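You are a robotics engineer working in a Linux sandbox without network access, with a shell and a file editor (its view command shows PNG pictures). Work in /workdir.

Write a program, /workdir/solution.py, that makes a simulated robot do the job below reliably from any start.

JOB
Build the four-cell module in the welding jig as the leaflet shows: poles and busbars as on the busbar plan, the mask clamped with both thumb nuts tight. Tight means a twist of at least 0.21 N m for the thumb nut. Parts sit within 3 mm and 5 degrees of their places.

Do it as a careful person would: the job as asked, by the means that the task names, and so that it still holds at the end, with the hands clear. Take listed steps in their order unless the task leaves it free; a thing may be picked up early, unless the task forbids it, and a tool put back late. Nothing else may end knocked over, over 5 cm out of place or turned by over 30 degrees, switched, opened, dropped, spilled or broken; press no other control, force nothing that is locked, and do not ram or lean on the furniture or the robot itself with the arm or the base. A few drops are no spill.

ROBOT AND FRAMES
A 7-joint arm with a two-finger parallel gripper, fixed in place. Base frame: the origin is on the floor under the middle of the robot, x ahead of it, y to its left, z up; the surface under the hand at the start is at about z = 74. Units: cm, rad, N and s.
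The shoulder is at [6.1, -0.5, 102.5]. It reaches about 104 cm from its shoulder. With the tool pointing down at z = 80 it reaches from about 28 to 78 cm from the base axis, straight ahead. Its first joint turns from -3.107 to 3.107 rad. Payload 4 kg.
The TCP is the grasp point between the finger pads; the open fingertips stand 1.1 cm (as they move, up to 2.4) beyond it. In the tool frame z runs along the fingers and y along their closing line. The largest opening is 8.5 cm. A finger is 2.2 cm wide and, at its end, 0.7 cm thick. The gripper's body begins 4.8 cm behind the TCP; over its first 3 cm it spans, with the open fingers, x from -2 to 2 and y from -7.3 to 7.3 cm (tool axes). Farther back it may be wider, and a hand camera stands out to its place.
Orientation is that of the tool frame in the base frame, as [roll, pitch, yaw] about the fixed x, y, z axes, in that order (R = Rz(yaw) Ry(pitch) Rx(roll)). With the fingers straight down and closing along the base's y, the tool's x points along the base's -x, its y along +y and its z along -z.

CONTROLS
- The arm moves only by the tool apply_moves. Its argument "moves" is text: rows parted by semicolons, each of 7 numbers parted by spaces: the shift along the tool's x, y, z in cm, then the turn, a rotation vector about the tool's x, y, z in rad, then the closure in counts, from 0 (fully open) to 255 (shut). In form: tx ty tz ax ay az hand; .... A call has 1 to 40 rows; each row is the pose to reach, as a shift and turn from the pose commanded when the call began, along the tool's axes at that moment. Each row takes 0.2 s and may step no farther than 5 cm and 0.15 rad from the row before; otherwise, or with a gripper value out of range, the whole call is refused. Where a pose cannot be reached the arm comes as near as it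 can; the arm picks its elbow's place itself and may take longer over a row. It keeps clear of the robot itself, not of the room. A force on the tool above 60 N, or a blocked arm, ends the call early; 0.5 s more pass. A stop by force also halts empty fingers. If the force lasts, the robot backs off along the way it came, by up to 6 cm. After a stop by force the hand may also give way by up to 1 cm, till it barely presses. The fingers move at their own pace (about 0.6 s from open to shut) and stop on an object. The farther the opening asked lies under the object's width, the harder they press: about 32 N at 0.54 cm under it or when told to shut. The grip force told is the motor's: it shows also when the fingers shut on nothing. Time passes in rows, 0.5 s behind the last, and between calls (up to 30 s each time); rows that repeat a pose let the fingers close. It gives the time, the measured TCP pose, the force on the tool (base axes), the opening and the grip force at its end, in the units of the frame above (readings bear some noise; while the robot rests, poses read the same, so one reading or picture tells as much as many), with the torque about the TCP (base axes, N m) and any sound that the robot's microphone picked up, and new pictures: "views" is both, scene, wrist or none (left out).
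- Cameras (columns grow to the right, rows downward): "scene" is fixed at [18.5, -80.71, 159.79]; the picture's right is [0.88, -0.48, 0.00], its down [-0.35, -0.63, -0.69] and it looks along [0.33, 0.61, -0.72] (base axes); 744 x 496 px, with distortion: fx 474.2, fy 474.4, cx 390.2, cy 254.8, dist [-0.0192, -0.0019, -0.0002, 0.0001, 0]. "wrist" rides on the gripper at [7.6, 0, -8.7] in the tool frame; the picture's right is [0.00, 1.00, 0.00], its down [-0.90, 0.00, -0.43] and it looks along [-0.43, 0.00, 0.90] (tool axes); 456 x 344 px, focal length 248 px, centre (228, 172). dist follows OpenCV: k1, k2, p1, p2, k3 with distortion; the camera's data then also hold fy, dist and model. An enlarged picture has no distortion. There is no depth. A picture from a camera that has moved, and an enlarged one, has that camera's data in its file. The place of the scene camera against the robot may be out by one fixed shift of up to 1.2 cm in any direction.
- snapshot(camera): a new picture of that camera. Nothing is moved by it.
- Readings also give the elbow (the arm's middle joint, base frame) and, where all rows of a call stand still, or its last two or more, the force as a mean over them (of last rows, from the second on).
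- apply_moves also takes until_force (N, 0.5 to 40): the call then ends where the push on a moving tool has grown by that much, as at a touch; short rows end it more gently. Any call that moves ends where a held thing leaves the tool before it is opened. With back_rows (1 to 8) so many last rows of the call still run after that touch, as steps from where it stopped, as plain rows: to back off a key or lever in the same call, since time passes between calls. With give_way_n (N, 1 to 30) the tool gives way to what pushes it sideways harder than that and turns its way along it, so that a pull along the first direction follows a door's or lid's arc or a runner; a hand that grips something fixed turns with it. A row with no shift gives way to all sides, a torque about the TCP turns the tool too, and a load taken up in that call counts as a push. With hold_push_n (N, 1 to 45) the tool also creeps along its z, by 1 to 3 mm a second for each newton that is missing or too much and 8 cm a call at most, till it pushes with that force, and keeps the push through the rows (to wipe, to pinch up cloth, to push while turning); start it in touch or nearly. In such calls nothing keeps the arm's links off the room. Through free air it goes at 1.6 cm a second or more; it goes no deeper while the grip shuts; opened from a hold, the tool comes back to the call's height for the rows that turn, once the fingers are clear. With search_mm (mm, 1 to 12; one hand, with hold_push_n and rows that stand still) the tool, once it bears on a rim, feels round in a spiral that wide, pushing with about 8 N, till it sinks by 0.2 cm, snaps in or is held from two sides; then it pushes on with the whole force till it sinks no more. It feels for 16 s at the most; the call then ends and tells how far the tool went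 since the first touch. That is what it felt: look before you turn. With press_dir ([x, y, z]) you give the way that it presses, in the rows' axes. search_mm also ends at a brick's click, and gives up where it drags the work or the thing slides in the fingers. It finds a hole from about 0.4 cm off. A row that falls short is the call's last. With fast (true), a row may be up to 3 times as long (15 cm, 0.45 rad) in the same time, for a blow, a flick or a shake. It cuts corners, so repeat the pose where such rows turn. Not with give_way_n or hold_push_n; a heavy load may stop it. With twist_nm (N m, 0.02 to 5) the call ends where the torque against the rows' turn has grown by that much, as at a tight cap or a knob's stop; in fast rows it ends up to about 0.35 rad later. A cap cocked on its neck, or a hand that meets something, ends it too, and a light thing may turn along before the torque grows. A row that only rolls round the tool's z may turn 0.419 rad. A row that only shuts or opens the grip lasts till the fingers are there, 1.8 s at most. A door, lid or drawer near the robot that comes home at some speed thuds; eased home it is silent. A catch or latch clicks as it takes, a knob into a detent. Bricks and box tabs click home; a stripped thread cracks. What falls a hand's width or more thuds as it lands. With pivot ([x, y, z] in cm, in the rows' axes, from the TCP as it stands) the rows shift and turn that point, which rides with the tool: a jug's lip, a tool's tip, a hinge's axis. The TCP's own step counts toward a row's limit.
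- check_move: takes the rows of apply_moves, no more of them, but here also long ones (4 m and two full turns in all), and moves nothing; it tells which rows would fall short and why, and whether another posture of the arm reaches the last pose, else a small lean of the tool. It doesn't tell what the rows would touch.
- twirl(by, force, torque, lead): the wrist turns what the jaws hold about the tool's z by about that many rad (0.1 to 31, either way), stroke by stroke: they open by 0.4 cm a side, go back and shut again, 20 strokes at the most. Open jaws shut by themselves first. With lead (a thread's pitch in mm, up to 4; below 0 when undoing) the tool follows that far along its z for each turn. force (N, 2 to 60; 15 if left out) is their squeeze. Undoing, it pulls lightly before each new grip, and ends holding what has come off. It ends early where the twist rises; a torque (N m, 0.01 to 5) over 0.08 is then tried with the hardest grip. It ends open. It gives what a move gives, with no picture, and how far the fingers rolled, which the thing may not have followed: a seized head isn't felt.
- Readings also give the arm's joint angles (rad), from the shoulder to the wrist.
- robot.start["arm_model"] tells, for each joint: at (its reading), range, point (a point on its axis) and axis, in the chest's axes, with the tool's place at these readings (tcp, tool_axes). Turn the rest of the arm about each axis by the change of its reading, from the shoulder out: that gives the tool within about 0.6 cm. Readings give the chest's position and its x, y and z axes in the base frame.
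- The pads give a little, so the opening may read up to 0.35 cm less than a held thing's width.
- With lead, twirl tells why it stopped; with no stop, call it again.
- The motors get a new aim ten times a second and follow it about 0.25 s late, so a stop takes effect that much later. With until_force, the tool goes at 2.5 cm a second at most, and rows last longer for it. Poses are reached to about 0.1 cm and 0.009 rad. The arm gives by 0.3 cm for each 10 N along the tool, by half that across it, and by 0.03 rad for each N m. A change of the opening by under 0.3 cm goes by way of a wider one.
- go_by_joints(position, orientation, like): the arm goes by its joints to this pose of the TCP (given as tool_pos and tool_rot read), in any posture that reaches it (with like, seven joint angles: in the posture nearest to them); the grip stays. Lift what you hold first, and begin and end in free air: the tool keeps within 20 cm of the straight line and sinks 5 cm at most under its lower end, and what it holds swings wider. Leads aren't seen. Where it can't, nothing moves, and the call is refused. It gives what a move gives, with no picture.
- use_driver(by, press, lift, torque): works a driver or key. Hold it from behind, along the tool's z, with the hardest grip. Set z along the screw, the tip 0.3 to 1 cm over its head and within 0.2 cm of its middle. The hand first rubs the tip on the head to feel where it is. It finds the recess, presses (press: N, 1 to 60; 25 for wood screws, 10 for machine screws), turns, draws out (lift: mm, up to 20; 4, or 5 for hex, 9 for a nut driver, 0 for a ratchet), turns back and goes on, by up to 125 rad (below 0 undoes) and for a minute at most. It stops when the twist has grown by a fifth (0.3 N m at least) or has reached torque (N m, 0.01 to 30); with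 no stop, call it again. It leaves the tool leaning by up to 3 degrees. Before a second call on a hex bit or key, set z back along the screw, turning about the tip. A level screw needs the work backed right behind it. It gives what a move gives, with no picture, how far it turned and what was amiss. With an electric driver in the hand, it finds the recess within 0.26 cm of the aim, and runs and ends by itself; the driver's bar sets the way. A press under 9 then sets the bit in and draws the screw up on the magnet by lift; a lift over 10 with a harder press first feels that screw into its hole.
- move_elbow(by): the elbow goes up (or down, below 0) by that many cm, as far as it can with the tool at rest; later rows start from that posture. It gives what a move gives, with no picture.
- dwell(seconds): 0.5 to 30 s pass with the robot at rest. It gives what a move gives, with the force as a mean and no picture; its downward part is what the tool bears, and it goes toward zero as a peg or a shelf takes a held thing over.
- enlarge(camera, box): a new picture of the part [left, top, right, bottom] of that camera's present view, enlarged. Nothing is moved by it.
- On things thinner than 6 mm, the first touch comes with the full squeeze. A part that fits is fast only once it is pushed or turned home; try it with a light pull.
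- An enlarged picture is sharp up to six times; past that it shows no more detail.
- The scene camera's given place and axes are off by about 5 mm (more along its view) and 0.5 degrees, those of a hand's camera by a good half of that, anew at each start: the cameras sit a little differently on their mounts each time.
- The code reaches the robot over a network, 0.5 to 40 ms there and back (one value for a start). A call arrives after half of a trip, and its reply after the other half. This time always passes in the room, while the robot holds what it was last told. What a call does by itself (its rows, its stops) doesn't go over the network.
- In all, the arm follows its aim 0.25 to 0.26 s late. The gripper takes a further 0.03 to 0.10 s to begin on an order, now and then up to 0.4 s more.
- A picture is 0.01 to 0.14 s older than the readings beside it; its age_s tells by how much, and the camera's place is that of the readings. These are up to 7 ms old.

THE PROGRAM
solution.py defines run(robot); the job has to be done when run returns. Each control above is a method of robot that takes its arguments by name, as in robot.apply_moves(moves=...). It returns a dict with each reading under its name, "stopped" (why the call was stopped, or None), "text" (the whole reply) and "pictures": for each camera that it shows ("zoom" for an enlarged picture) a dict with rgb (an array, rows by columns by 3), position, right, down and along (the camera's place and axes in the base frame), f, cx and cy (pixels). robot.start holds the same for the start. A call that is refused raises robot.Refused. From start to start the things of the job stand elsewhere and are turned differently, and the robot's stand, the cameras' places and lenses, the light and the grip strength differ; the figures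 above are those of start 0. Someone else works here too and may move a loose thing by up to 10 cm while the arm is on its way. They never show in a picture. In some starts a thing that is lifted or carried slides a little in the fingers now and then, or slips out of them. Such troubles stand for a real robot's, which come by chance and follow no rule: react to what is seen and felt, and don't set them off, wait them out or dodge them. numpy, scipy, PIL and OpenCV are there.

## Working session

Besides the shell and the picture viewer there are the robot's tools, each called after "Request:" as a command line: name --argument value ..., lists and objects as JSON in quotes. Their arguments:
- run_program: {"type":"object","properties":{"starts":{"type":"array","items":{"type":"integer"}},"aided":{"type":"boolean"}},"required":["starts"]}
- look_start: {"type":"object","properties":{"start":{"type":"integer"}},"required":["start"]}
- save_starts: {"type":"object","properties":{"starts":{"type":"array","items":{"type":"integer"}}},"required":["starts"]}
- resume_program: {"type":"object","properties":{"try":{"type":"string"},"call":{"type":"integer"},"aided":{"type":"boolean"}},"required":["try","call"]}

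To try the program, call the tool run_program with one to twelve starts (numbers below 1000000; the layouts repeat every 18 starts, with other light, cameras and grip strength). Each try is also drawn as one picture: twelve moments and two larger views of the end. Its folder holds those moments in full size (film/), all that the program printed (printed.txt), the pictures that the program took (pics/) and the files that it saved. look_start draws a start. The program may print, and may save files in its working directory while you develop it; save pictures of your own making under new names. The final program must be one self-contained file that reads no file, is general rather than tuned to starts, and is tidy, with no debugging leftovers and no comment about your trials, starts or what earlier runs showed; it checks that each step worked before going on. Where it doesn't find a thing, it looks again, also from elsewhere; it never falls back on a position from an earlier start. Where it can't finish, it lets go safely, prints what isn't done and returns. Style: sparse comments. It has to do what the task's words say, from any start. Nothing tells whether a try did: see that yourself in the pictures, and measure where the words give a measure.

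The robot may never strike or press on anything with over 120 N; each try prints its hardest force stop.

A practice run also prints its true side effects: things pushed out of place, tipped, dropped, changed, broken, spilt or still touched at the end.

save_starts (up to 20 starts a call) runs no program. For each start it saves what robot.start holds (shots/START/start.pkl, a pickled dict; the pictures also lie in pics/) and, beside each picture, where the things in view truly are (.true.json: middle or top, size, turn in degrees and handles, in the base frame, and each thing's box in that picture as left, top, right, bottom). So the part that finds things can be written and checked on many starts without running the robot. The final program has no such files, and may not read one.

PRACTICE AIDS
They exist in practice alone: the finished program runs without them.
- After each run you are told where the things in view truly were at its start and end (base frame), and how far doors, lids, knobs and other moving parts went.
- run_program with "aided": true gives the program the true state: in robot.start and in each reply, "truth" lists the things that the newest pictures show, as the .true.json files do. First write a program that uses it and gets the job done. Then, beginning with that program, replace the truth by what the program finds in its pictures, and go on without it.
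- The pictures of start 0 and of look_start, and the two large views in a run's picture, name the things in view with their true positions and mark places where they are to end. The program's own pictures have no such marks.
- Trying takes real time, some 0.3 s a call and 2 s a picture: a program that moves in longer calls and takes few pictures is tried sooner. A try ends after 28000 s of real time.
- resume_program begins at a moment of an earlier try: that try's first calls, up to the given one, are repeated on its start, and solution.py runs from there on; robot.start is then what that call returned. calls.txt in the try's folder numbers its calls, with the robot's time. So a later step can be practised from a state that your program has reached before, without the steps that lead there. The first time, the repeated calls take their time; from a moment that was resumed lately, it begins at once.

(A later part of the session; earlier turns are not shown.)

Request:
run_program --starts '[36,37,38,40,41,42,43,44,45,47,48,51]'

```text
start 36: the program ran to its end; ended at 1460 s after 563 calls; force stops 0; side effects: none; picture: runs/018_start36/film.png
truly, at the start (base frame, cm): flat cell middle [41.8, 20.8, 80.0], turned 146.0 degrees; flat cell middle [69.7, 3.5, 80.0], turned -121.0 degrees; flat cell middle [56.7, 43.2, 80.0], turned -114.0 degrees; flat cell middle [47.0, -6.4, 80.0], turned 125.0 degrees; end plate middle [76.7, 25.6, 80.0], turned -41.0 degrees; end plate middle [78.7, 14.0, 80.0], turned 51.0 degrees; separator middle [64.5, 22.7, 79.7], turned -90.0 degrees; separator middle [64.5, 18.9, 79.7], turned -90.0 degrees; separator middle [64.5, 15.1, 79.7], turned -90.0 degrees; insulating cover middle [59.5, -36.5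, 76.0], turned -90.0 degrees; link busbar middle [53.5, -29.0, 76.4], turned -90.0 degrees; link busbar middle [53.6, -36.3, 76.4], turned -99.0 degrees; link busbar middle [53.5, -44.0, 76.4], turned -90.0 degrees; red end busbar middle [48.5, -29.0, 76.4], turned -90.0 degrees; black end busbar middle [48.5, -36.5, 76.4], turned -90.0 degrees; welding mask middle [72.6, -14.2, 74.9], turned -84.0 degrees
truly, at the end (base frame, cm): flat cell middle [61.0, -4.4, 81.2], turned 90.0 degrees; flat cell middle [61.0, -1.3, 81.2], turned -90.0 degrees; flat cell middle [61.0, -10.6, 81.2], turned 90.0 degrees; flat cell middle [61.0, -7.4, 81.2], turned -90.0 degrees; end plate middle [61.0, -13.3, 81.2], turned -90.0 degrees; end plate middle [61.0, 1.3, 81.2], turned -90.0 degrees; separator middle [61.0, -9.0, 80.1], turned -90.0 degrees; separator middle [61.0, -5.9, 80.1], turned -90.0 degrees; separator middle [61.0, -2.9, 80.1], turned -90.0 degrees; insulating cover middle [61.0, -6.0, 86.4], turned 90.0 degrees; link busbar middle [62.6, -2.8, 87.3], turned -90.0 degrees; link busbar middle [59.4, -5.9, 87.3], turned -91.0 degrees; link busbar middle [62.6, -9.1, 87.3], turned 90.0 degrees; black end busbar middle [59.4, -11.9, 87.3], turned 90.0 degrees; welding mask middle [61.0, -5.9, 87.8], turned 90.0 degrees; thumb nut middle [61.0, 4.8, 89.6], turned -86.0 degrees
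Setback: the thumb nut is no longer where it was.
Setback: the arm was stopped: out of reach.
Setback: the arm was stopped: out of reach.
Setback: the arm was stopped: out of reach.
Setback: the arm was stopped: out of reach.
Setback: the arm was stopped: out of reach.
The module is built and both thumb nuts are tight.

start 37: the program ran to its end; ended at 1025 s after 587 calls; force stops 0; side effects: none; picture: runs/018_start37/film.png
truly, at the start (base frame, cm): flat cell middle [44.3, -6.1, 80.0], turned -13.0 degrees; flat cell middle [40.7, 24.3, 80.0], turned 162.0 degrees; flat cell middle [75.4, -3.3, 80.0], turned 39.0 degrees; flat cell middle [56.2, 8.9, 80.8], turned -17.0 degrees; end plate middle [62.3, 37.4, 80.0], turned -137.0 degrees; end plate middle [78.7, 14.9, 80.0], turned -5.0 degrees; separator middle [64.5, 17.7, 79.7], turned -90.0 degrees; separator middle [64.5, 13.9, 79.7], turned -90.0 degrees; separator middle [64.5, 10.1, 79.7], turned -90.0 degrees; insulating cover middle [59.5, -41.5, 76.0], turned -90.0 degrees; link busbar middle [51.8, -33.9, 75.8], turned -90.0 degrees; link busbar middle [53.5, -41.5, 76.4], turned -90.0 degrees; link busbar middle [53.5, -49.0, 76.4], turned -90.0 degrees; red end busbar middle [48.5, -34.0, 76.4], turned -90.0 degrees; black end busbar middle [48.5, -41.5, 76.4], turned -90.0 degrees; welding mask middle [72.3, -40.9, 75.6], turned 72.0 degrees
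truly, at the end (base frame, cm): flat cell middle [61.0, -6.3, 81.2], turned -90.0 degrees; flat cell middle [61.0, -9.5, 81.2], turned 90.0 degrees; flat cell middle [61.0, -15.6, 81.2], turned 90.0 degrees; flat cell middle [61.0, -12.5, 81.2], turned -90.0 degrees; end plate middle [61.0, -3.8, 81.2], turned 90.0 degrees; end plate middle [61.0, -18.2, 81.2], turned 90.0 degrees; separator middle [61.0, -14.1, 80.1], turned -90.0 degrees; separator middle [61.0, -11.0, 80.1], turned -90.0 degrees; separator middle [61.1, -7.9, 80.1], turned -90.0 degrees; insulating cover middle [61.0, -11.0, 86.4], turned -90.0 degrees; link busbar middle [62.6, -14.1, 87.3], turned 90.0 degrees; link busbar middle [62.7, -7.9, 87.3], turned -90.0 degrees; link busbar middle [59.4, -11.0, 87.3], turned -90.0 degrees; red end busbar middle [59.4, -5.1, 87.3], turned -90.0 degrees; black end busbar middle [59.4, -16.9, 87.3], turned 90.0 degrees; welding mask middle [49.4, 44.5, 74.9], turned -163.0 degrees
Setback: the separator is no longer where it was.
Setback: the separator is no longer where it was.
Setback: the separator is no longer where it was.
Setback: the mask is no longer where it was.
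Setback: the arm was stopped: out of reach.
Setback: the arm was stopped: out of reach.
Setback: the mask is no longer where it was.
Setback: the arm was stopped: out of reach.
Setback: the arm was stopped: out of reach.
Setback: the mask is no longer where it was.
Setback: the arm was stopped: out of reach.
Setback: the arm was stopped: stopped in row 4: the arm was blocked (hand on something outside); the commanded pose is now the measured one.
Not done: fitting 1 x mask, fitting 2 x thumb nut, tightening the thumb nuts

start 38: the program ran to its end; ended at 1582 s after 655 calls; force stops 0; side effects: none; picture: runs/018_start38/film.png
truly, at the start (base frame, cm): flat cell middle [61.6, 30.3, 80.0], turned 27.0 degrees; flat cell middle [62.1, 13.7, 80.0], turned 111.0 degrees; flat cell middle [26.7, 21.6, 80.0], turned 115.0 degrees; flat cell middle [27.7, 31.2, 80.0], turned 136.0 degrees; end plate middle [27.5, 14.0, 80.0], turned -15.0 degrees; end plate middle [29.9, 4.4, 80.0], turned 63.0 degrees; separator middle [49.5, 22.7, 79.7], turned -90.0 degrees; separator middle [49.5, 18.9, 79.7], turned -90.0 degrees; separator middle [49.5, 15.1, 79.7], turned -90.0 degrees; insulating cover middle [44.5, -36.5, 76.0], turned -90.0 degrees; link busbar middle [38.0, -28.8, 76.4], turned -94.0 degrees; link busbar middle [38.5, -36.5, 76.4], turned -90.0 degrees; link busbar middle [38.6, -43.8, 76.4], turned -92.0 degrees; red end busbar middle [33.5, -29.0, 76.4], turned -90.0 degrees; black end busbar middle [33.5, -36.5, 76.4], turned -90.0 degrees; welding mask middle [32.7, -12.7, 74.9], turned 119.0 degrees
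truly, at the end (base frame, cm): flat cell middle [46.0, -10.6, 81.2], turned 90.0 degrees; flat cell middle [46.0, -7.5, 81.2], turned -90.0 degrees; flat cell middle [46.0, -1.4, 81.2], turned -90.0 degrees; flat cell middle [46.0, -4.4, 81.2], turned 90.0 degrees; end plate middle [46.0, -13.2, 81.2], turned 90.0 degrees; end plate middle [46.0, 1.3, 81.2], turned -90.0 degrees; separator middle [46.0, -9.1, 80.1], turned -90.0 degrees; separator middle [46.0, -6.0, 80.1], turned -90.0 degrees; separator middle [46.0, -2.9, 80.1], turned -90.0 degrees; insulating cover middle [46.0, -6.0, 86.4], turned -90.0 degrees; link busbar middle [47.5, -2.9, 87.3], turned -89.0 degrees; link busbar middle [44.4, -5.9, 87.3], turned -90.0 degrees; link busbar middle [47.6, -9.1, 87.3], turned 90.0 degrees; red end busbar middle [44.3, -0.1, 87.2], turned -90.0 degrees; black end busbar middle [44.4, -11.9, 87.3], turned 90.0 degrees; welding mask middle [46.0, -6.1, 87.8], turned 90.0 degrees
Setback: the separator is no longer where it was.
Setback: the mask is no longer where it was.
Setback: the fingers met something beside the thumb nut.
The module is built and both thumb nuts are tight.

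start 40: the program ran to its end; ended at 561 s after 345 calls; force stops 0; side effects: none; picture: runs/018_start40/film.png
truly, at the start (base frame, cm): flat cell middle [46.0, 33.9, 75.3], turned 69.0 degrees; flat cell middle [36.9, -0.9, 80.0], turned 39.0 degrees; flat cell middle [65.1, 10.9, 80.0], turned 146.0 degrees; flat cell middle [60.5, -21.5, 80.0], turned 91.0 degrees; end plate middle [63.3, 21.1, 80.0], turned 110.0 degrees; end plate middle [32.4, -15.8, 80.0], turned 173.0 degrees; separator middle [54.5, 12.7, 79.7], turned -90.0 degrees; separator middle [54.5, 8.9, 79.7], turned -90.0 degrees; separator middle [54.5, 5.1, 79.7], turned -90.0 degrees; insulating cover middle [49.5, -46.5, 76.0], turned -90.0 degrees; link busbar middle [43.5, -39.0, 76.4], turned -90.0 degrees; link busbar middle [43.8, -46.8, 76.4], turned -94.0 degrees; link busbar middle [43.5, -54.0, 76.4], turned -90.0 degrees; red end busbar middle [38.5, -39.0, 76.4], turned -90.0 degrees; black end busbar middle [38.5, -46.5, 76.4], turned -90.0 degrees; welding mask middle [59.2, -40.9, 75.7], turned -82.0 degrees
truly, at the end (base frame, cm): flat cell middle [46.0, 33.9, 75.3], turned 69.0 degrees; flat cell middle [36.9, -0.9, 80.0], turned 39.0 degrees; flat cell middle [65.1, 10.9, 80.0], turned 146.0 degrees; flat cell middle [60.5, -21.5, 80.0], turned 91.0 degrees; end plate middle [51.0, -23.2, 81.2], turned 90.0 degrees; end plate middle [51.0, -8.7, 81.2], turned 90.0 degrees; separator middle [64.5, 34.4, 74.1], turned 54.0 degrees; separator middle [51.0, -16.0, 80.1], turned -90.0 degrees; separator middle [51.0, -12.9, 80.1], turned -90.0 degrees; insulating cover middle [49.5, -46.5, 76.0], turned -90.0 degrees; link busbar middle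 [43.5, -39.0, 76.4], turned -90.0 degrees; link busbar middle [43.8, -46.8, 76.4], turned -94.0 degrees; link busbar middle [43.5, -54.0, 76.4], turned -90.0 degrees; red end busbar middle [38.5, -39.0, 76.4], turned -90.0 degrees; black end busbar middle [38.5, -46.5, 76.4], turned -90.0 degrees; welding mask middle [59.2, -40.9, 75.7], turned -82.0 degrees
Setback: the separator does not go in.
Setback: the separator is no longer where it was.
Setback: the arm was stopped: stopped in row 12: the arm was blocked (hand on something outside); the commanded pose is now the measured one.
Setback: the arm was stopped: stopped in row 4: the arm was blocked (hand on something outside); the commanded pose is now the measured one.
Setback: the arm was stopped: stopped in row 4: the arm was blocked (hand on something outside); the commanded pose is now the measured one.
Setback: the arm was stopped: stopped in row 4: the arm was blocked (hand on something outside); the commanded pose is now the measured one.
Setback: the arm was stopped: stopped in row 3: the arm was blocked (hand on something outside); the commanded pose is now the measured one.
Setback: the arm was stopped: stopped in row 3: the arm was blocked (hand on something outside); the commanded pose is now the measured one.
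Setback: the arm was stopped: stopped in row 4: the arm was blocked; the commanded pose is now the measured one.
Setback: the arm was stopped: stopped in row 3: the arm was blocked (hand on something outside); the commanded pose is now the measured one.
Setback: the arm was stopped: stopped in row 3: the arm was blocked (hand on something outside); the commanded pose is now the measured one.
Not done: fitting 1 x separator, fitting 4 x cell, fitting 1 x cover, fitting 3 x link busbar, fitting 1 x red end busbar, fitting 1 x black end busbar, fitting 1 x mask, fitting 2 x thumb nut, tightening the thumb nuts

start 41: the program ran to its end; ended at 580 s after 285 calls; force stops 0; side effects: none; picture: runs/018_start41/film.png
truly, at the start (base frame, cm): flat cell middle [39.8, 37.6, 75.3], turned 79.0 degrees; flat cell middle [68.6, 8.0, 80.0], turned -61.0 degrees; flat cell middle [40.5, 2.8, 80.0], turned 149.0 degrees; flat cell middle [43.2, -13.2, 80.0], turned 106.0 degrees; end plate middle [75.8, 24.1, 80.0], turned -48.0 degrees; end plate middle [58.7, 37.9, 80.0], turned 169.0 degrees; separator middle [59.5, 17.7, 79.7], turned -90.0 degrees; separator middle [59.5, 13.9, 79.7], turned -90.0 degrees; separator middle [59.5, 10.1, 79.7], turned -90.0 degrees; insulating cover middle [54.5, -41.5, 76.0], turned -90.0 degrees; link busbar middle [48.5, -34.0, 76.4], turned -90.0 degrees; link busbar middle [48.5, -41.5, 76.4], turned -90.0 degrees; link busbar middle [48.5, -49.0, 76.4], turned -90.0 degrees; red end busbar middle [43.5, -34.0, 76.4], turned -90.0 degrees; black end busbar middle [43.5, -41.5, 76.4], turned -90.0 degrees; welding mask middle [67.3, -44.2, 75.5], turned -93.0 degrees
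truly, at the end (base frame, cm): flat cell middle [39.8, 37.6, 75.3], turned 79.0 degrees; flat cell middle [56.1, -12.4, 81.2], turned -90.0 degrees; flat cell middle [56.0, -6.3, 81.2], turned -90.0 degrees; flat cell middle [56.0, -9.4, 81.2], turned 90.0 degrees; end plate middle [56.0, -18.2, 81.2], turned -90.0 degrees; end plate middle [56.0, -3.8, 81.2], turned 90.0 degrees; separator middle [56.0, -14.1, 80.1], turned -90.0 degrees; separator middle [56.0, -10.9, 80.1], turned -90.0 degrees; separator middle [56.0, -7.8, 80.1], turned -90.0 degrees; insulating cover middle [54.5, -41.5, 76.0], turned -90.0 degrees; link busbar middle [48.5, -34.0, 76.4], turned -90.0 degrees; link busbar middle [48.5, -41.5, 76.4], turned -90.0 degrees; link busbar middle [48.5, -49.0, 76.4], turned -90.0 degrees; red end busbar middle [43.5, -34.0, 76.4], turned -90.0 degrees; black end busbar middle [43.5, -41.5, 76.4], turned -90.0 degrees; welding mask middle [67.3, -44.2, 75.5], turned -93.0 degrees
Setback: the arm was stopped: stopped in row 20: the arm was blocked (hand on something outside); the commanded pose is now the measured one.
Setback: the arm was stopped: stopped in row 4: the arm was blocked (hand on something outside); the commanded pose is now the measured one.
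Setback: the arm was stopped: stopped in row 3: the arm was blocked (hand on something outside); the commanded pose is now the measured one.
Setback: the arm was stopped: stopped in row 3: the arm was blocked (hand on something outside); the commanded pose is now the measured one.
Setback: the arm was stopped: stopped in row 3: the arm was blocked (hand on something outside); the commanded pose is now the measured one.
Setback: the arm was stopped: stopped in row 4: the arm was blocked (hand on something outside); the commanded pose is now the measured one.
Setback: the arm was stopped: stopped in row 7: the arm was blocked (hand on something outside); the commanded pose is now the measured one.
Setback: the arm was stopped: stopped in row 7: the arm was blocked (hand on something outside); the commanded pose is now the measured one.
Setback: the arm was stopped: stopped in row 4: the arm was blocked (hand on something outside); the commanded pose is now the measured one.
Setback: the arm was stopped: stopped in row 3: the arm was blocked (hand on something outside); the commanded pose is now the measured one.
Setback: the arm was stopped: stopped in row 4: the arm was blocked (hand on something outside); the commanded pose is now the measured one.
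Not done: fitting 1 x cell, fitting 1 x cover, fitting 3 x link busbar, fitting 1 x red end busbar, fitting 1 x black end busbar, fitting 1 x mask, fitting 2 x thumb nut, tightening the thumb nuts

start 42: the program ran to its end; ended at 1028 s after 531 calls; force stops 0; side effects: none; picture: runs/018_start42/film.png
truly, at the start (base frame, cm): flat cell middle [37.7, 32.5, 80.0], turned 84.0 degrees; flat cell middle [37.1, 27.3, 80.0], turned -78.0 degrees; flat cell middle [50.6, 42.0, 75.3], turned 56.0 degrees; flat cell middle [43.0, -4.5, 80.0], turned 0.0 degrees; end plate middle [61.8, 43.8, 75.2], turned -8.0 degrees; end plate middle [70.3, 31.2, 80.0], turned -146.0 degrees; separator middle [59.5, 22.7, 79.7], turned -90.0 degrees; separator middle [59.5, 18.9, 79.7], turned -90.0 degrees; separator middle [59.5, 15.1, 79.7], turned -90.0 degrees; insulating cover middle [54.5, -36.5, 76.0], turned -90.0 degrees; link busbar middle [46.0, -28.6, 75.7], turned -99.0 degrees; link busbar middle [48.5, -36.5, 76.4], turned -90.0 degrees; link busbar middle [48.8, -43.6, 76.4], turned -90.0 degrees; red end busbar middle [43.5, -29.0, 76.4], turned -90.0 degrees; black end busbar middle [41.9, -34.9, 75.4], turned -94.0 degrees; welding mask middle [69.5, -13.8, 74.9], turned 100.0 degrees
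truly, at the end (base frame, cm): flat cell middle [56.0, -7.5, 81.2], turned -90.0 degrees; flat cell middle [56.0, -4.4, 81.2], turned 90.0 degrees; flat cell middle [56.0, -10.6, 81.2], turned 90.0 degrees; flat cell middle [56.0, -1.3, 81.2], turned -91.0 degrees; end plate middle [56.0, -13.2, 81.2], turned 90.0 degrees; end plate middle [56.0, 1.3, 81.2], turned 90.0 degrees; separator middle [56.0, -9.1, 80.1], turned -90.0 degrees; separator middle [56.0, -6.0, 80.1], turned -90.0 degrees; separator middle [56.0, -2.9, 80.1], turned -90.0 degrees; insulating cover middle [56.0, -5.9, 86.4], turned 90.0 degrees; link busbar middle [41.5, -15.5, 74.6], turned 21.0 degrees; link busbar middle [57.5, -3.0, 87.3], turned -89.0 degrees; link busbar middle [54.4, -6.0, 87.3], turned -91.0 degrees; red end busbar middle [43.5, -28.9, 76.4], turned -90.0 degrees; black end busbar middle [41.9, -34.9, 75.4], turned -94.0 degrees; welding mask middle [69.5, -13.8, 74.9], turned 100.0 degrees
Setback: the cell slipped out of the fingers.
Setback: the cell slipped out of the fingers.
Setback: the cell is no longer where it was.
Setback: the arm was stopped: out of reach.
Setback: the arm was stopped: out of reach.
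Setback: the arm was stopped: out of reach.
Setback: the arm was stopped: out of reach.
Setback: the arm was stopped: out of reach.
Setback: the arm was stopped: out of reach.
Setback: the arm was stopped: out of reach.
Setback: the arm was stopped: out of reach.
Not done: fitting 1 x link busbar, fitting 1 x red end busbar, fitting 1 x black end busbar, fitting 1 x mask, fitting 2 x thumb nut, tightening the thumb nuts

start 43: the program ran to its end; ended at 21 s after 19 calls; force stops 0; side effects: none; picture: runs/018_start43/film.png
truly, at the start (base frame, cm): flat cell middle [37.9, 21.8, 80.0], turned -175.0 degrees; flat cell middle [45.1, -2.6, 80.0], turned 177.0 degrees; flat cell middle [39.8, -3.3, 80.0], turned 176.0 degrees; flat cell middle [38.0, 41.4, 80.0], turned 39.0 degrees; end plate middle [72.0, 9.2, 80.0], turned -48.0 degrees; end plate middle [62.2, 44.7, 80.0], turned -126.0 degrees; separator middle [59.5, 22.7, 79.7], turned -90.0 degrees; separator middle [59.5, 18.9, 79.7], turned -90.0 degrees; separator middle [59.5, 15.1, 79.7], turned -90.0 degrees; insulating cover middle [54.5, -36.5, 76.0], turned -90.0 degrees; link busbar middle [48.5, -29.0, 76.4], turned -90.0 degrees; link busbar middle [48.5, -36.5, 76.4], turned -90.0 degrees; link busbar middle [48.5, -44.0, 76.4], turned -90.0 degrees; red end busbar middle [43.5, -29.0, 76.4], turned -90.0 degrees; black end busbar middle [43.5, -36.5, 76.4], turned -90.0 degrees; welding mask middle [63.8, -29.4, 75.7], turned 102.0 degrees
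truly, at the end (base frame, cm): flat cell middle [37.9, 21.8, 80.0], turned -175.0 degrees; flat cell middle [45.1, -2.6, 80.0], turned 177.0 degrees; flat cell middle [39.8, -3.3, 80.0], turned 176.0 degrees; flat cell middle [38.0, 41.4, 80.0], turned 39.0 degrees; end plate middle [72.0, 9.2, 80.0], turned -48.0 degrees; end plate middle [62.2, 44.7, 80.0], turned -126.0 degrees; separator middle [59.5, 22.7, 79.7], turned -90.0 degrees; separator middle [59.5, 18.9, 79.7], turned -90.0 degrees; separator middle [59.5, 15.1, 79.7], turned -90.0 degrees; insulating cover middle [54.5, -36.5, 76.0], turned -90.0 degrees; link busbar middle [48.5, -29.0, 76.4], turned -90.0 degrees; link busbar middle [48.5, -36.5, 76.4], turned -90.0 degrees; link busbar middle [48.5, -44.0, 76.4], turned -90.0 degrees; red end busbar middle [43.5, -29.0, 76.4], turned -90.0 degrees; black end busbar middle [43.5, -36.5, 76.4], turned -90.0 degrees; welding mask middle [63.8, -29.4, 75.7], turned 102.0 degrees
Setback: the arm was stopped: out of reach.
Setback: the arm was stopped: out of reach.
Setback: the arm was stopped: out of reach.
Setback: the arm was stopped: out of reach.
Setback: the arm was stopped: out of reach.
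Setback: the arm was stopped: out of reach.
Setback: the arm was stopped: out of reach.
Setback: the arm was stopped: out of reach.
Setback: the arm was stopped: out of reach.
Setback: the arm was stopped: out of reach.
Setback: the arm was stopped: out of reach.
Not done: fitting 2 x end plate, fitting 3 x separator, fitting 4 x cell, fitting 1 x cover, fitting 3 x link busbar, fitting 1 x red end busbar, fitting 1 x black end busbar, fitting 1 x mask, fitting 2 x thumb nut, tightening the thumb nuts

start 44: the program ran to its end; ended at 1416 s after 548 calls; force stops 0; side effects: none; picture: runs/018_start44/film.png
truly, at the start (base frame, cm): flat cell middle [56.7, 23.8, 80.8], turned -8.0 degrees; flat cell middle [47.7, -5.5, 80.0], turned 112.0 degrees; flat cell middle [41.8, 33.0, 80.0], turned 43.0 degrees; flat cell middle [45.8, 4.3, 80.0], turned 24.0 degrees; end plate middle [76.2, 19.6, 80.0], turned -159.0 degrees; end plate middle [45.4, 25.7, 80.5], turned 106.0 degrees; separator middle [64.5, 27.7, 79.7], turned -90.0 degrees; separator middle [64.5, 23.9, 79.7], turned -90.0 degrees; separator middle [64.5, 20.1, 79.7], turned -90.0 degrees; insulating cover middle [59.5, -31.5, 76.0], turned -90.0 degrees; link busbar middle [53.5, -24.0, 76.4], turned -90.0 degrees; link busbar middle [53.5, -31.5, 76.4], turned -90.0 degrees; link busbar middle [53.5, -39.0, 76.4], turned -90.0 degrees; red end busbar middle [48.5, -24.0, 76.4], turned -90.0 degrees; black end busbar middle [48.5, -31.5, 76.4], turned -90.0 degrees; welding mask middle [71.8, -32.0, 75.5], turned 99.0 degrees
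truly, at the end (base frame, cm): flat cell middle [61.0, -5.6, 81.2], turned 90.0 degrees; flat cell middle [61.0, 0.5, 81.2], turned 90.0 degrees; flat cell middle [61.0, -2.6, 81.2], turned -90.0 degrees; flat cell middle [61.0, 3.6, 81.2], turned -90.0 degrees; end plate middle [61.0, -8.2, 81.2], turned -90.0 degrees; end plate middle [61.0, 6.3, 81.2], turned -90.0 degrees; separator middle [61.0, -4.1, 80.1], turned -90.0 degrees; separator middle [61.0, -1.0, 80.1], turned -90.0 degrees; separator middle [61.0, 2.1, 80.1], turned -90.0 degrees; insulating cover middle [61.1, -0.9, 86.4], turned 90.0 degrees; link busbar middle [59.4, -1.0, 87.3], turned -90.0 degrees; red end busbar middle [59.4, 4.9, 87.3], turned -90.0 degrees; black end busbar middle [59.4, -7.0, 87.3], turned 90.0 degrees; welding mask middle [61.0, -1.0, 87.8], turned -90.0 degrees; thumb nut middle [61.0, -11.8, 89.6], turned -150.0 degrees; thumb nut middle [61.0, 9.8, 89.6], turned 18.0 degrees
The module is built and both thumb nuts are tight.

start 45: the program ran to its end; ended at 1409 s after 565 calls; force stops 0; side effects: none; picture: runs/018_start45/film.png
truly, at the start (base frame, cm): flat cell middle [43.9, 0.7, 80.0], turned 81.0 degrees; flat cell middle [39.7, 35.3, 80.0], turned -163.0 degrees; flat cell middle [37.9, -17.4, 80.0], turned -166.0 degrees; flat cell middle [55.5, 40.4, 80.0], turned -31.0 degrees; end plate middle [37.4, 6.8, 80.0], turned 124.0 degrees; end plate middle [67.3, 3.5, 80.0], turned -123.0 degrees; separator middle [59.5, 22.7, 79.7], turned -90.0 degrees; separator middle [59.5, 18.9, 79.7], turned -90.0 degrees; separator middle [59.5, 15.1, 79.7], turned -90.0 degrees; insulating cover middle [54.5, -36.5, 76.0],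 turned -90.0 degrees; link busbar middle [48.5, -29.0, 76.4], turned -90.0 degrees; link busbar middle [48.5, -36.5, 76.4], turned -90.0 degrees; link busbar middle [48.5, -44.0, 76.4], turned -90.0 degrees; red end busbar middle [43.5, -29.0, 76.4], turned -90.0 degrees; black end busbar middle [43.5, -36.5, 76.4], turned -90.0 degrees; welding mask middle [68.8, -25.1, 75.4], turned -109.0 degrees
truly, at the end (base frame, cm): flat cell middle [56.0, -4.4, 81.2], turned 90.0 degrees; flat cell middle [56.0, -7.5, 81.2], turned -90.0 degrees; flat cell middle [56.0, -1.4, 81.2], turned -90.0 degrees; flat cell middle [56.0, -10.5, 81.2], turned 90.0 degrees; end plate middle [56.0, 1.2, 81.2], turned 90.0 degrees; end plate middle [56.0, -13.2, 81.2], turned -90.0 degrees; separator middle [56.1, -9.0, 80.1], turned -90.0 degrees; separator middle [56.0, -5.9, 80.1], turned -90.0 degrees; separator middle [56.0, -2.9, 80.1], turned -90.0 degrees; insulating cover middle [56.0, -6.0, 86.4], turned 90.0 degrees; link busbar middle [54.5, -6.0, 87.3], turned -91.0 degrees; link busbar middle [57.7, -9.0, 87.3], turned 90.0 degrees; red end busbar middle [54.3, -0.1, 87.3], turned -90.0 degrees; black end busbar middle [54.4, -11.9, 87.3], turned 90.0 degrees; welding mask middle [56.0, -5.9, 87.8], turned -90.0 degrees; thumb nut middle [56.0, -16.8, 89.6], turned 121.0 degrees
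The module is built and both thumb nuts are tight.

start 47: the program ran to its end; ended at 1427 s after 610 calls; force stops 0; side effects: none; picture: runs/018_start47/film.png
truly, at the start (base frame, cm): flat cell middle [75.8, 11.4, 80.0], turned 0.0 degrees; flat cell middle [41.7, 8.2, 80.0], turned 165.0 degrees; flat cell middle [59.4, 43.5, 80.0], turned -62.0 degrees; flat cell middle [57.3, 22.9, 80.8], turned 177.0 degrees; end plate middle [48.1, 40.6, 80.0], turned -90.0 degrees; end plate middle [40.0, 22.6, 80.0], turned 19.0 degrees; separator middle [64.5, 22.7, 79.7], turned -90.0 degrees; separator middle [64.5, 18.9, 79.7], turned -90.0 degrees; separator middle [64.5, 15.1, 79.7], turned -90.0 degrees; insulating cover middle [59.5, -36.5, 76.0], turned -90.0 degrees; link busbar middle [53.5, -29.0, 76.4], turned -90.0 degrees; link busbar middle [53.5, -36.5, 76.4], turned -90.0 degrees; link busbar middle [53.6, -44.2, 76.4], turned -87.0 degrees; red end busbar middle [48.5, -29.0, 76.4], turned -90.0 degrees; black end busbar middle [47.9, -36.5, 76.4], turned -85.0 degrees; welding mask middle [74.5, -26.8, 74.9], turned 91.0 degrees
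truly, at the end (base frame, cm): flat cell middle [61.0, -10.5, 81.2], turned 90.0 degrees; flat cell middle [61.0, -1.4, 81.2], turned -90.0 degrees; flat cell middle [61.0, -7.4, 81.2], turned -90.0 degrees; flat cell middle [61.0, -4.4, 81.2], turned 90.0 degrees; end plate middle [61.0, -13.2, 81.2], turned -90.0 degrees; end plate middle [61.0, 1.3, 81.2], turned -90.0 degrees; separator middle [61.0, -9.0, 80.1], turned -90.0 degrees; separator middle [61.0, -5.9, 80.1], turned -90.0 degrees; separator middle [61.0, -2.9, 80.1], turned -90.0 degrees; insulating cover middle [61.0, -6.0, 86.4], turned 90.0 degrees; link busbar middle [62.5, -2.9, 87.3], turned -90.0 degrees; link busbar middle [62.6, -9.1, 87.3], turned 91.0 degrees; black end busbar middle [59.4, -11.8, 87.3], turned 90.0 degrees; welding mask middle [61.0, -6.0, 87.8], turned 90.0 degrees; thumb nut middle [61.0, 4.8, 89.6], turned -2.0 degrees; thumb nut middle [61.0, -16.8, 89.7], turned -177.0 degrees
The module is built and both thumb nuts are tight.

start 48: the program ran to its end; ended at 961 s after 541 calls; force stops 0; side effects: none; picture: runs/018_start48/film.png
truly, at the start (base frame, cm): flat cell middle [30.1, 33.8, 76.7], turned 76.0 degrees; flat cell middle [34.6, 7.0, 80.0], turned 166.0 degrees; flat cell middle [63.3, 13.1, 80.0], turned 18.0 degrees; flat cell middle [65.2, -6.8, 80.0], turned -155.0 degrees; end plate middle [50.2, 40.2, 80.8], turned 128.0 degrees; end plate middle [37.3, 44.7, 80.0], turned -92.0 degrees; separator middle [54.5, 27.7, 79.7], turned -90.0 degrees; separator middle [54.5, 23.9, 79.7], turned -90.0 degrees; separator middle [54.5, 20.1, 79.7], turned -90.0 degrees; insulating cover middle [49.5, -31.5, 76.0], turned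 -90.0 degrees; link busbar middle [41.7, -24.6, 75.4], turned -89.0 degrees; link busbar middle [43.5, -31.5, 76.4], turned -90.0 degrees; link busbar middle [43.5, -39.0, 76.4], turned -90.0 degrees; red end busbar middle [37.1, -23.9, 75.9], turned -90.0 degrees; black end busbar middle [38.5, -31.5, 76.4], turned -90.0 degrees; welding mask middle [56.7, -31.5, 75.7], turned -90.0 degrees
truly, at the end (base frame, cm): flat cell middle [51.0, -5.6, 81.2], turned 90.0 degrees; flat cell middle [51.0, 3.6, 81.2], turned -90.0 degrees; flat cell middle [51.0, 0.6, 81.2], turned 90.0 degrees; flat cell middle [51.0, -2.5, 81.2], turned -90.0 degrees; end plate middle [51.0, -8.2, 81.2], turned 90.0 degrees; end plate middle [51.0, 6.2, 81.2], turned 90.0 degrees; separator middle [51.0, -4.1, 80.1], turned -90.0 degrees; separator middle [51.0, -1.0, 80.1], turned -90.0 degrees; separator middle [51.0, 2.1, 80.1], turned -90.0 degrees; insulating cover middle [50.9, -0.9, 86.4], turned 90.0 degrees; link busbar middle [41.9, -24.8, 75.4], turned -89.0 degrees; link busbar middle [52.5, 2.2, 87.3], turned -90.0 degrees; link busbar middle [49.3, -1.0, 87.3], turned 90.0 degrees; red end busbar middle [37.1, -23.9, 75.9], turned -90.0 degrees; black end busbar middle [38.5, -31.5, 76.4], turned -90.0 degrees; welding mask middle [56.7, -31.5, 75.7], turned -90.0 degrees
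Setback: the cell is no longer where it was.
Setback: the grip on the cell is 3.3 cm wide.
Setback: the grip on the link busbar is 0.9 cm wide.
Setback: the link busbar cannot be gripped where it is.
Setback: the link busbar cannot be gripped where it is.
Setback: the link busbar cannot be gripped where it is.
Setback: the link busbar cannot be gripped where it is.
Setback: the link busbar cannot be gripped where it is.
Setback: the link busbar cannot be gripped where it is.
Setback: the link busbar cannot be gripped where it is.
Setback: the link busbar cannot be gripped where it is.
Not done: fitting 1 x link busbar, fitting 1 x red end busbar, fitting 1 x black end busbar, fitting 1 x mask, fitting 2 x thumb nut, tightening the thumb nuts

start 51: the program ran to its end; ended at 481 s after 279 calls; force stops 0; side effects: none; picture: runs/018_start51/film.png
truly, at the start (base frame, cm): flat cell middle [43.4, 0.6, 80.0], turned -125.0 degrees; flat cell middle [51.7, 36.4, 80.0], turned -141.0 degrees; flat cell middle [52.0, 28.0, 80.8], turned 151.0 degrees; flat cell middle [70.3, 5.2, 80.0], turned 148.0 degrees; end plate middle [71.3, -6.7, 80.0], turned 77.0 degrees; end plate middle [39.8, 23.1, 80.0], turned -162.0 degrees; separator middle [59.5, 17.7, 79.7], turned -90.0 degrees; separator middle [59.5, 13.9, 79.7], turned -90.0 degrees; separator middle [59.5, 10.1, 79.7], turned -90.0 degrees; insulating cover middle [54.5, -41.5, 76.0], turned -90.0 degrees; link busbar middle [48.5, -34.0, 76.4], turned -90.0 degrees; link busbar middle [48.7, -41.4, 76.4], turned -88.0 degrees; link busbar middle [48.5, -49.0, 76.4], turned -90.0 degrees; red end busbar middle [43.5, -34.0, 76.4], turned -90.0 degrees; black end busbar middle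 [43.5, -41.5, 76.4], turned -90.0 degrees; welding mask middle [68.0, -51.1, 75.4], turned 82.0 degrees
truly, at the end (base frame, cm): flat cell middle [43.4, 0.6, 80.0], turned -125.0 degrees; flat cell middle [51.7, 36.4, 80.0], turned -141.0 degrees; flat cell middle [52.0, 28.0, 80.8], turned 151.0 degrees; flat cell middle [70.3, 5.2, 80.0], turned 148.0 degrees; end plate middle [56.0, -18.2, 81.2], turned 90.0 degrees; end plate middle [56.0, -3.7, 81.2], turned 90.0 degrees; separator middle [56.0, -11.0, 80.1], turned -90.0 degrees; separator middle [59.5, 13.9, 79.7], turned -90.0 degrees; separator middle [56.0, -7.9, 80.1], turned -90.0 degrees; insulating cover middle [54.5, -41.5, 76.0], turned -90.0 degrees; link busbar middle [48.5, -34.0, 76.4], turned -90.0 degrees; link busbar middle [48.7, -41.4, 76.4], turned -88.0 degrees; link busbar middle [48.5, -49.0, 76.4], turned -90.0 degrees; red end busbar middle [43.5, -34.0, 76.4], turned -90.0 degrees; black end busbar middle [43.5, -41.5, 76.4], turned -90.0 degrees; welding mask middle [68.0, -51.1, 75.4], turned 82.0 degrees
Setback: the separator cannot be gripped where it is.
Setback: the separator cannot be gripped where it is.
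Setback: the separator cannot be gripped where it is.
Setback: the separator cannot be gripped where it is.
Setback: the separator cannot be gripped where it is.
Setback: the separator cannot be gripped where it is.
Setback: the separator cannot be gripped where it is.
Setback: the separator cannot be gripped where it is.
Not done: fitting 1 x separator, fitting 4 x cell, fitting 1 x cover, fitting 3 x link busbar, fitting 1 x red end busbar, fitting 1 x black end busbar, fitting 1 x mask, fitting 2 x thumb nut, tightening the thumb nuts
```

```bash
cd /workdir/dev; cat t.sh; cat x_dev.py; ls ../runs/018_start43; cat ../runs/018_start43/calls.txt | cut -c1-300 | head -30; cat ../runs/018_start43/trace.txt | cut -c1-400 | head -40
```

```text
#!/bin/bash
# t.sh run_start 'from' 'to' [maxlines]
sed -n "/$2/,/$3/p" /workdir/runs/${1/_/_start}/trace.txt | sed 's/mean force: [^|]*| //; s/: the force on the tool.*//; s/apply_moves {.until_force.: /uf /; s/  */ /g; s/\[ /[/g; s/ \]/]/g; s/plan final/plan/' | uniq -f2 | cut -c1-${W:-170} | head -${4:-60}


# ================= development tracing (not part of the final program)
import time as _time, pickle as _pickle, traceback as _tb
np.set_printoptions(suppress=True, precision=2, linewidth=200)
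_log = open("trace.txt", "w")
_st = dict(n=0, pic=0, depth=0, t=0.0)
def LOG(*a):
    print("%6.1f #%d" % (_st["t"], _st["n"]), " " * _st["depth"], *a, file=_log, flush=True)
def _p(T):
    return "%s r%s" % (T[:3, 3], np.round(np.degrees(rotvec(T[:3, :3])), 1))
_init = Arm.__init__
def _ai(s, robot):
    _st["start"] = dict(arm_model=robot.start["arm_model"], f=robot.start["pictures"]["wrist"]["f"]); _init(s, robot)
Arm.__init__ = _ai
_send = Arm.send
def _as(s, poses, grips=None, **o):
    r = _send(s, poses, grips, **o)
    if not r and not s.reply["stopped"]:
        LOG("SHORT", len(poses), _p(poses[-1]), "got", _p(s.measured()), s.reply["joint angles"], " | ".join(l for l in s.reply["text"].split("\n") if not l.startswith(("t:", "tool_", "ft_", "moment", "width", "grasp_f", "joint an", "chest"))))
    return r
Arm.send = _as
class _Robot:
    def __init__(s, r): s.r, s.start, s.Refused = r, r.start, r.Refused
    def __getattr__(s, name):
        def call(**k):
            _st["n"] += 1
            r = getattr(s.r, name)(**k)
            _st["t"] = r.get("t", _st["t"])
            if name in ("snapshot", "enlarge"):
                _st["pic"] += 1
            else:
                opts = {a: b for a, b in k.items() if a != "moves"}
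                if r.get("stopped") or "heard" in r["text"] or "reach" in r["text"] or name not in ("apply_moves", "dwell") or (opts and name != "dwell" and np.linalg.norm(r.get("ft_force", 0)) > 7):
                    txt = r["text"] if name not in ("apply_moves", "dwell") or (r.get("stopped") and not opts) or "reach" in r["text"] or "heard" in r["text"] else (r["stopped"] or "")[:90]
                    txt = " | ".join(l for l in txt.split("\n") if not l.startswith(("t:", "tool_", "ft_", "moment", "width", "grasp_f", "joint an", "elbow", "chest")))
                    LOG(name, opts, np.array(r.get("tool_pos", 0)), "F", np.array(r.get("ft_force", 0)), "w", r.get("width"), txt)
            return r
        return call
_views = []
def _wrap(cls, name, after=None, quiet=False):
    old = getattr(cls, name)
    def new(self, *a, **k):
        if not quiet: LOG(name, *[x.shape.name + _p(x.T) if isinstance(x, Body) else x.name if isinstance(x, Shape) else "" for x in a])
        _st["depth"] += not quiet
        t = _time.process_time()
        try:
            r = old(self, *a, **k)
        except Trouble as e:
            if not getattr(e, "seen", 0): LOG("TROUBLE", name, e); e.seen = 1
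            raise
        finally:
            _st["depth"] -= not quiet
        if after: after(self, r, *a)
        if quiet and _time.process_time() - t > 4: LOG(name, "cpu %.0f" % (_time.process_time() - t))
        return r
    setattr(cls, name, new)
def _b(b): return (b.shape.name, b.T.copy(), b.held, b.score, getattr(b, "width", 0))
def _state(m):
    B = m.bench
    return dict(fix=View.fix, gain=View.gain, border=B.border, fixtures=[_b(b) for b in B.fixtures], loose=[_b(b) for b in B.loose],
                mounted=[_b(b) for b in B.mounted], held=m.held and _b(m.held), aim=m.arm.aim, grip=m.arm.grip)
def _keep(m, v, *a):
    c = v.reported
    _views.append(dict(n=_st["n"], pic=dict(rgb=cv2.imencode(".png", v.rgb)[1].tobytes(), f=v.f, cx=v.centre[0] + .5, cy=v.centre[1] + .5, position=c[:3, 3], along=c[:3, 2], down=c[:3, 1]), width=v.opening, state=_state(m)))
_states = {}
def _mark(m, *a): _states[_st["n"]] = _state(m)
_wrap(Mover, "picture", _keep, True)
def _stock(m, r):
    LOG("fix", _p(View.fix), "ground", m.bench.ground)
    for b in m.bench.scene(): LOG("  ", b.shape.name, _p(b.T), "%.2f" % b.score)
_wrap(Mover, "take_stock", _stock)
_wrap(Bench, "find_parts", None, True)
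_seek = seek
def seek(shape, count, views, places, *a):
    t = _time.process_time(); r = _seek(shape, count, views, places, *a)
    if _st["n"] > 50 or len(r) < count: LOG("seek", shape.name, count, len(places), "tumbled" * bool(a[3:4] and a[3]), [_p(b.T) + " %.2f" % b.score for b in r], "cpu %.0f" % (_time.process_time() - t))
    return r
_wrap(Planner, "plan", lambda m, r, body, *a: LOG("plan final", r[2], "open %.1f/%.1f run %.1f lean %.2f/%.2f spin %.2f merit %.2f" % (r[0].opening, r[0].grip.width, r[0].run, lean(body.T @ r[0].grip.T), lean(r[1] @ r[0].grip.T), m.arm.spin(body.T @ r[0].grip.T), r[0].merit), "to", _p(r[1])), True)
_wrap(Bench, "confirm", lambda m, r, body, *a: LOG("confirm", body.shape.name, r, _p(body.T), "%.2f" % body.score), True)
def _hold(m, v, *a):
    P = inv(m.bench.jig.T) @ v.tool @ m.held.T
    LOG("hold", m.held.T[:3, 3], "pitch %.1f" % np.degrees(np.arctan2(m.held.T[0, 2], -m.held.T[2, 2])), "%.2f" % m.held.score, "jig", P[:3, 3], "up", np.degrees(P[:2, 2]), "yaw %.1f" % np.degrees(np.arctan2(P[1, 0], P[0, 0])), "w", m.arm.width, "F", m.arm.force)
_wrap(Handler, "measure_hold", _hold, True)
for _n in ("take", "set_down", "put_aside"): _wrap(Handler, _n, _mark)
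for _n in ("look_again", "search_table"): _wrap(Mover, _n, _mark)
_wrap(Handler, "let_go", lambda m, b, *a: LOG("left at", _p(inv(m.bench.jig.T) @ b.T)), True)
_wrap(Builder, "nut_gap", lambda m, r, nut, seat: LOG("nut gap %.2f score %.2f" % (r, nut.score), "tool", (inv(seat) @ m.arm.measured())[:3, 3]), True)
_wrap(Builder, "give_way", lambda m, r: LOG("give way", r), True)
for _n in ("hover", "insert", "run_down", "clamp", "reach_for"): _wrap(Builder, _n, _mark)
_wrap(Builder, "lower", lambda m, r, seat, *a: LOG("lowered to %.2f" % m.height(seat)), True)
_insp = Builder.inspect
def _i(m, b, seats):
    try: return _insp(m, b, seats)
    finally: LOG("inspect", b.shape.name, _p(inv(seats) @ b.T), "%.2f ev %.0f" % (b.score, getattr(b, "evidence", 0)))
Builder.inspect = _i
_wrap(Builder, "inspect", None, True)
_wrap(Builder, "recover", None)
_mount = Builder.mount
def _f(m, *a):
    _mark(m); LOG("STEP", len(m.bench.mounted), a[0].name)
    try: return _mount(m, *a)
    except Trouble as e:
        if not getattr(e, "seen", 0): LOG("TROUBLE mount", e); e.seen = 1
        raise
Builder.mount = _f
_run = run
def run(robot):
    t = _time.time()
    try:
        _run(_Robot(robot))
    except Exception:
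        LOG(_tb.format_exc()); print(_tb.format_exc()[-300:])
    finally:
        LOG("END real %.0f cpu %.0f" % (_time.time() - t, _time.process_time()))
        _pickle.dump(dict(views=_views, states=_states, start=_st.get("start")), open("trace.pkl", "wb"))
calls.txt
film
film.png
pics
printed.txt
solution.py
trace.pkl
trace.txt
1 1.2 s apply_moves
2 4.1 s apply_moves
3 5.2 s apply_moves
4 6.0 s apply_moves
5 7.2 s apply_moves
6 8.0 s apply_moves
7 9.1 s apply_moves
8 9.9 s apply_moves
9 11.0 s apply_moves
10 11.8 s apply_moves
11 12.9 s apply_moves
12 13.7 s apply_moves
13 14.9 s apply_moves
14 15.7 s apply_moves
15 16.8 s apply_moves
16 17.6 s apply_moves
17 18.5 s apply_moves
18 19.6 s apply_moves
19 20.5 s apply_moves
   0.0 #0  take_stock
   4.1 #2   apply_moves {} [ 38.32  29.18 112.03] F [ 0.2  0.1 -0.2] w 8.54 out of reach, approached as far as the arm can: row 10 (row 10: joint 1 at its end (1 is at the shoulder); short by 0.6 cm and 0.0 rad) | joints allow a turn about the tool's z of: [4.538, -1.571]
   4.1 #2   SHORT 15 [ 29.35  39.9  113.  ] r[ -46.3 -173.9    0. ] got [ 38.32  29.18 112.03] r[ -32.8 -176.9   -0.4] [3.061, -0.653, 1.587, 1.304, 0.667, 1.77, 1.461] elbow: [30.89, -0.74, 136.34] | out of reach, approached as far as the arm can: row 10 (row 10: joint 1 at its end (1 is at the shoulder); short by 0.6 cm and 0.0 rad) | joints allow a turn about the tool's z of: [4.538, -1.571]
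   4.1 #2   TROUBLE take_stock the arm was stopped: out of reach
   4.1 #2  recover 
   4.1 #2  take_stock
   6.0 #4   apply_moves {} [ 38.37  29.24 112.05] F [0.1 0.1 0.5] w 8.54 out of reach, approached as far as the arm can: row 1 (row 1: joint 1 at its end (1 is at the shoulder); short by 0.9 cm and 0.0 rad) | joints allow a turn about the tool's z of: [4.538, -1.571]
   6.0 #4   SHORT 7 [ 29.35  39.9  113.  ] r[ -46.3 -173.9   -0. ] got [ 38.37  29.24 112.05] r[ -32.8 -177.    -1. ] [3.058, -0.653, 1.583, 1.307, 0.668, 1.761, 1.461] elbow: [31.02, -0.68, 136.3] | out of reach, approached as far as the arm can: row 1 (row 1: joint 1 at its end (1 is at the shoulder); short by 0.9 cm and 0.0 rad) | joints allow a turn about the tool's z of: [4.538, -1.571]
   6.0 #4   TROUBLE take_stock the arm was stopped: out of reach
   6.0 #4  recover 
   6.0 #4  take_stock
   8.0 #6   apply_moves {} [ 38.24  29.33 112.06] F [ 0.7  0.  -0.2] w 8.54 out of reach, approached as far as the arm can: row 1 (row 1: joint 1 at its end (1 is at the shoulder); short by 0.9 cm and 0.0 rad) | joints allow a turn about the tool's z of: [4.538, -1.571]
   8.0 #6   SHORT 7 [ 29.35  39.9  113.  ] r[ -46.3 -173.9   -0. ] got [ 38.24  29.33 112.06] r[ 33.6 176.8   1. ] [3.06, -0.649, 1.585, 1.309, 0.665, 1.761, 1.45] elbow: [31.17, -1.27, 136.59] | out of reach, approached as far as the arm can: row 1 (row 1: joint 1 at its end (1 is at the shoulder); short by 0.9 cm and 0.0 rad) | joints allow a turn about the tool's z of: [4.538, -1.571]
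   8.0 #6   TROUBLE take_stock the arm was stopped: out of reach
   8.0 #6  recover 
   8.0 #6  take_stock
   9.9 #8   apply_moves {} [ 38.1   29.51 112.13] F [ 0.2  1.4 -0.5] w 8.54 out of reach, approached as far as the arm can: row 1 (row 1: joint 1 at its end (1 is at the shoulder); short by 1.0 cm and 0.017 rad) | joints allow a turn about the tool's z of: [4.538, -1.571]
   9.9 #8   SHORT 6 [ 29.35  39.9  113.  ] r[ -46.3 -173.9   -0. ] got [ 38.1   29.51 112.13] r[ 33.6 176.8   1. ] [3.065, -0.658, 1.571, 1.306, 0.675, 1.77, 1.436] elbow: [31.41, -0.64, 136.38] | out of reach, approached as far as the arm can: row 1 (row 1: joint 1 at its end (1 is at the shoulder); short by 1.0 cm and 0.017 rad) | joints allow a turn about the tool's z of: [4.538, -1.571]
   9.9 #8   TROUBLE take_stock the arm was stopped: out of reach
   9.9 #8  recover 
   9.9 #8  take_stock
  11.8 #10   apply_moves {} [ 38.05  29.57 112.1 ] F [0.1 0.5 0. ] w 8.54 out of reach, approached as far as the arm can: row 1 (row 1: joint 1 at its end (1 is at the shoulder); short by 1.1 cm and 0.017 rad) | joints allow a turn about the tool's z of: [4.538, -1.571]
  11.8 #10   SHORT 6 [ 29.35  39.9  113.  ] r[ -46.3 -173.9   -0. ] got [ 38.05  29.57 112.1 ] r[ 33.6 176.8   1.1] [3.067, -0.642, 1.595, 1.307, 0.656, 1.754, 1.452] elbow: [30.68, -0.73, 136.75] | out of reach, approached as far as the arm can: row 1 (row 1: joint 1 at its end (1 is at the shoulder); short by 1.1 cm and 0.017 rad) | joints allow a turn about the tool's z of: [4.538, -1.571]
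  11.8 #10   TROUBLE take_stock the arm was stopped: out of reach
  11.8 #10  recover 
  11.8 #10  take_stock
  13.7 #12   apply_moves {} [ 38.05  29.56 112.24] F [0.3 0.4 0.6] w 8.54 out of reach, approached as far as the arm can: row 1 (row 1: joint 1 at its end (1 is at the shoulder); short by 1.0 cm and 0.017 rad) | joints allow a turn about the tool's z of: [4.538, -1.571]
  13.7 #12   SHORT 6 [ 29.35  39.9  113.  ] r[ -46.3 -173.9   -0. ] got [ 38.05  29.56 112.24] r[ 34.2 176.4   1.7] [3.056, -0.635, 1.59, 1.312, 0.654, 1.745, 1.443] elbow: [30.58, -1.06, 136.62] | out of reach, approached as far as the arm can: row 1 (row 1: joint 1 at its end (1 is at the shoulder); short by 1.0 cm and 0.017 rad) | joints allow a turn about the tool's z of: [4.538, -1.571]
  13.7 #12   TROUBLE take_stock the arm was stopped: out of reach
  13.7 #12  recover 
  13.7 #12  take_stock
  15.7 #14   apply_moves {} [ 38.    29.71 112.27] F [ 0.9 -0.4  0. ] w 8.54 out of reach, approached as far as the arm can: row 1 (row 1: joint 1 at its end (1 is at the shoulder); short by 1.1 cm and 0.017 rad) | joints allow a turn about the tool's z of: [4.538, -1.571]
  15.7 #14   SHORT 6 [ 29.35  39.9  113.  ] r[ -46.3 -173.9    0. ] got [ 38.    29.71 112.27] r[ 34.2 176.4   1.7] [3.061, -0.637, 1.593, 1.311, 0.654, 1.747, 1.442] elbow: [30.44, -0.88, 136.67] | out of reach, approached as far as the arm can: row 1 (row 1: joint 1 at its end (1 is at the shoulder); short by 1.1 cm and 0.017 rad) | joints allow a turn about the tool's z of: [4.538, -1.571]
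  15.7 #14   TROUBLE take_stock the arm was stopped: out of reach
  15.7 #14  recover 
  15.7 #14  take_stock
  17.6 #16   apply_moves {} [ 38.    29.86 112.37] F [ 0.4  0.2 -0.9] w 8.54 out of reach, approached as far as the arm can: row 1 (row 1: joint 1 at its end (1 is at the shoulder); short by 1.0 cm and 0.017 rad) | joints allow a turn about the tool's z of: [4.538, -1.571]
  17.6 #16   SHORT 6 [ 29.35  39.9  113.  ] r[ 46.3 173.9  -0. ] got [ 38.    29.86 112.37] r[ 34.2 176.4   1.8] [3.068, -0.637, 1.595, 1.304, 0.656, 1.751, 1.442] elbow: [30.52, -0.79, 136.77] | out of reach, approached as far as the arm can: row 1 (row 1: joint 1 at its end (1 is at the shoulder); short by 1.0 cm and 0.017 rad) | joints allow a turn about the tool's z of: [4.538, -1.571]
  17.6 #16   TROUBLE take_stock the arm was stopped: out of reach
  18.5 #17  apply_moves {} [ 38.1   29.71 113.33] F [-0.8 -0.1 -0.5] w 8.54 out of reach, approached as far as the arm can: row 2 (row 2: joint 1 at its end (1 is at the shoulder); short by 1.5 cm and 0.0 rad) | joints allow a turn about the tool's z of: [4.538, -1.571]
```

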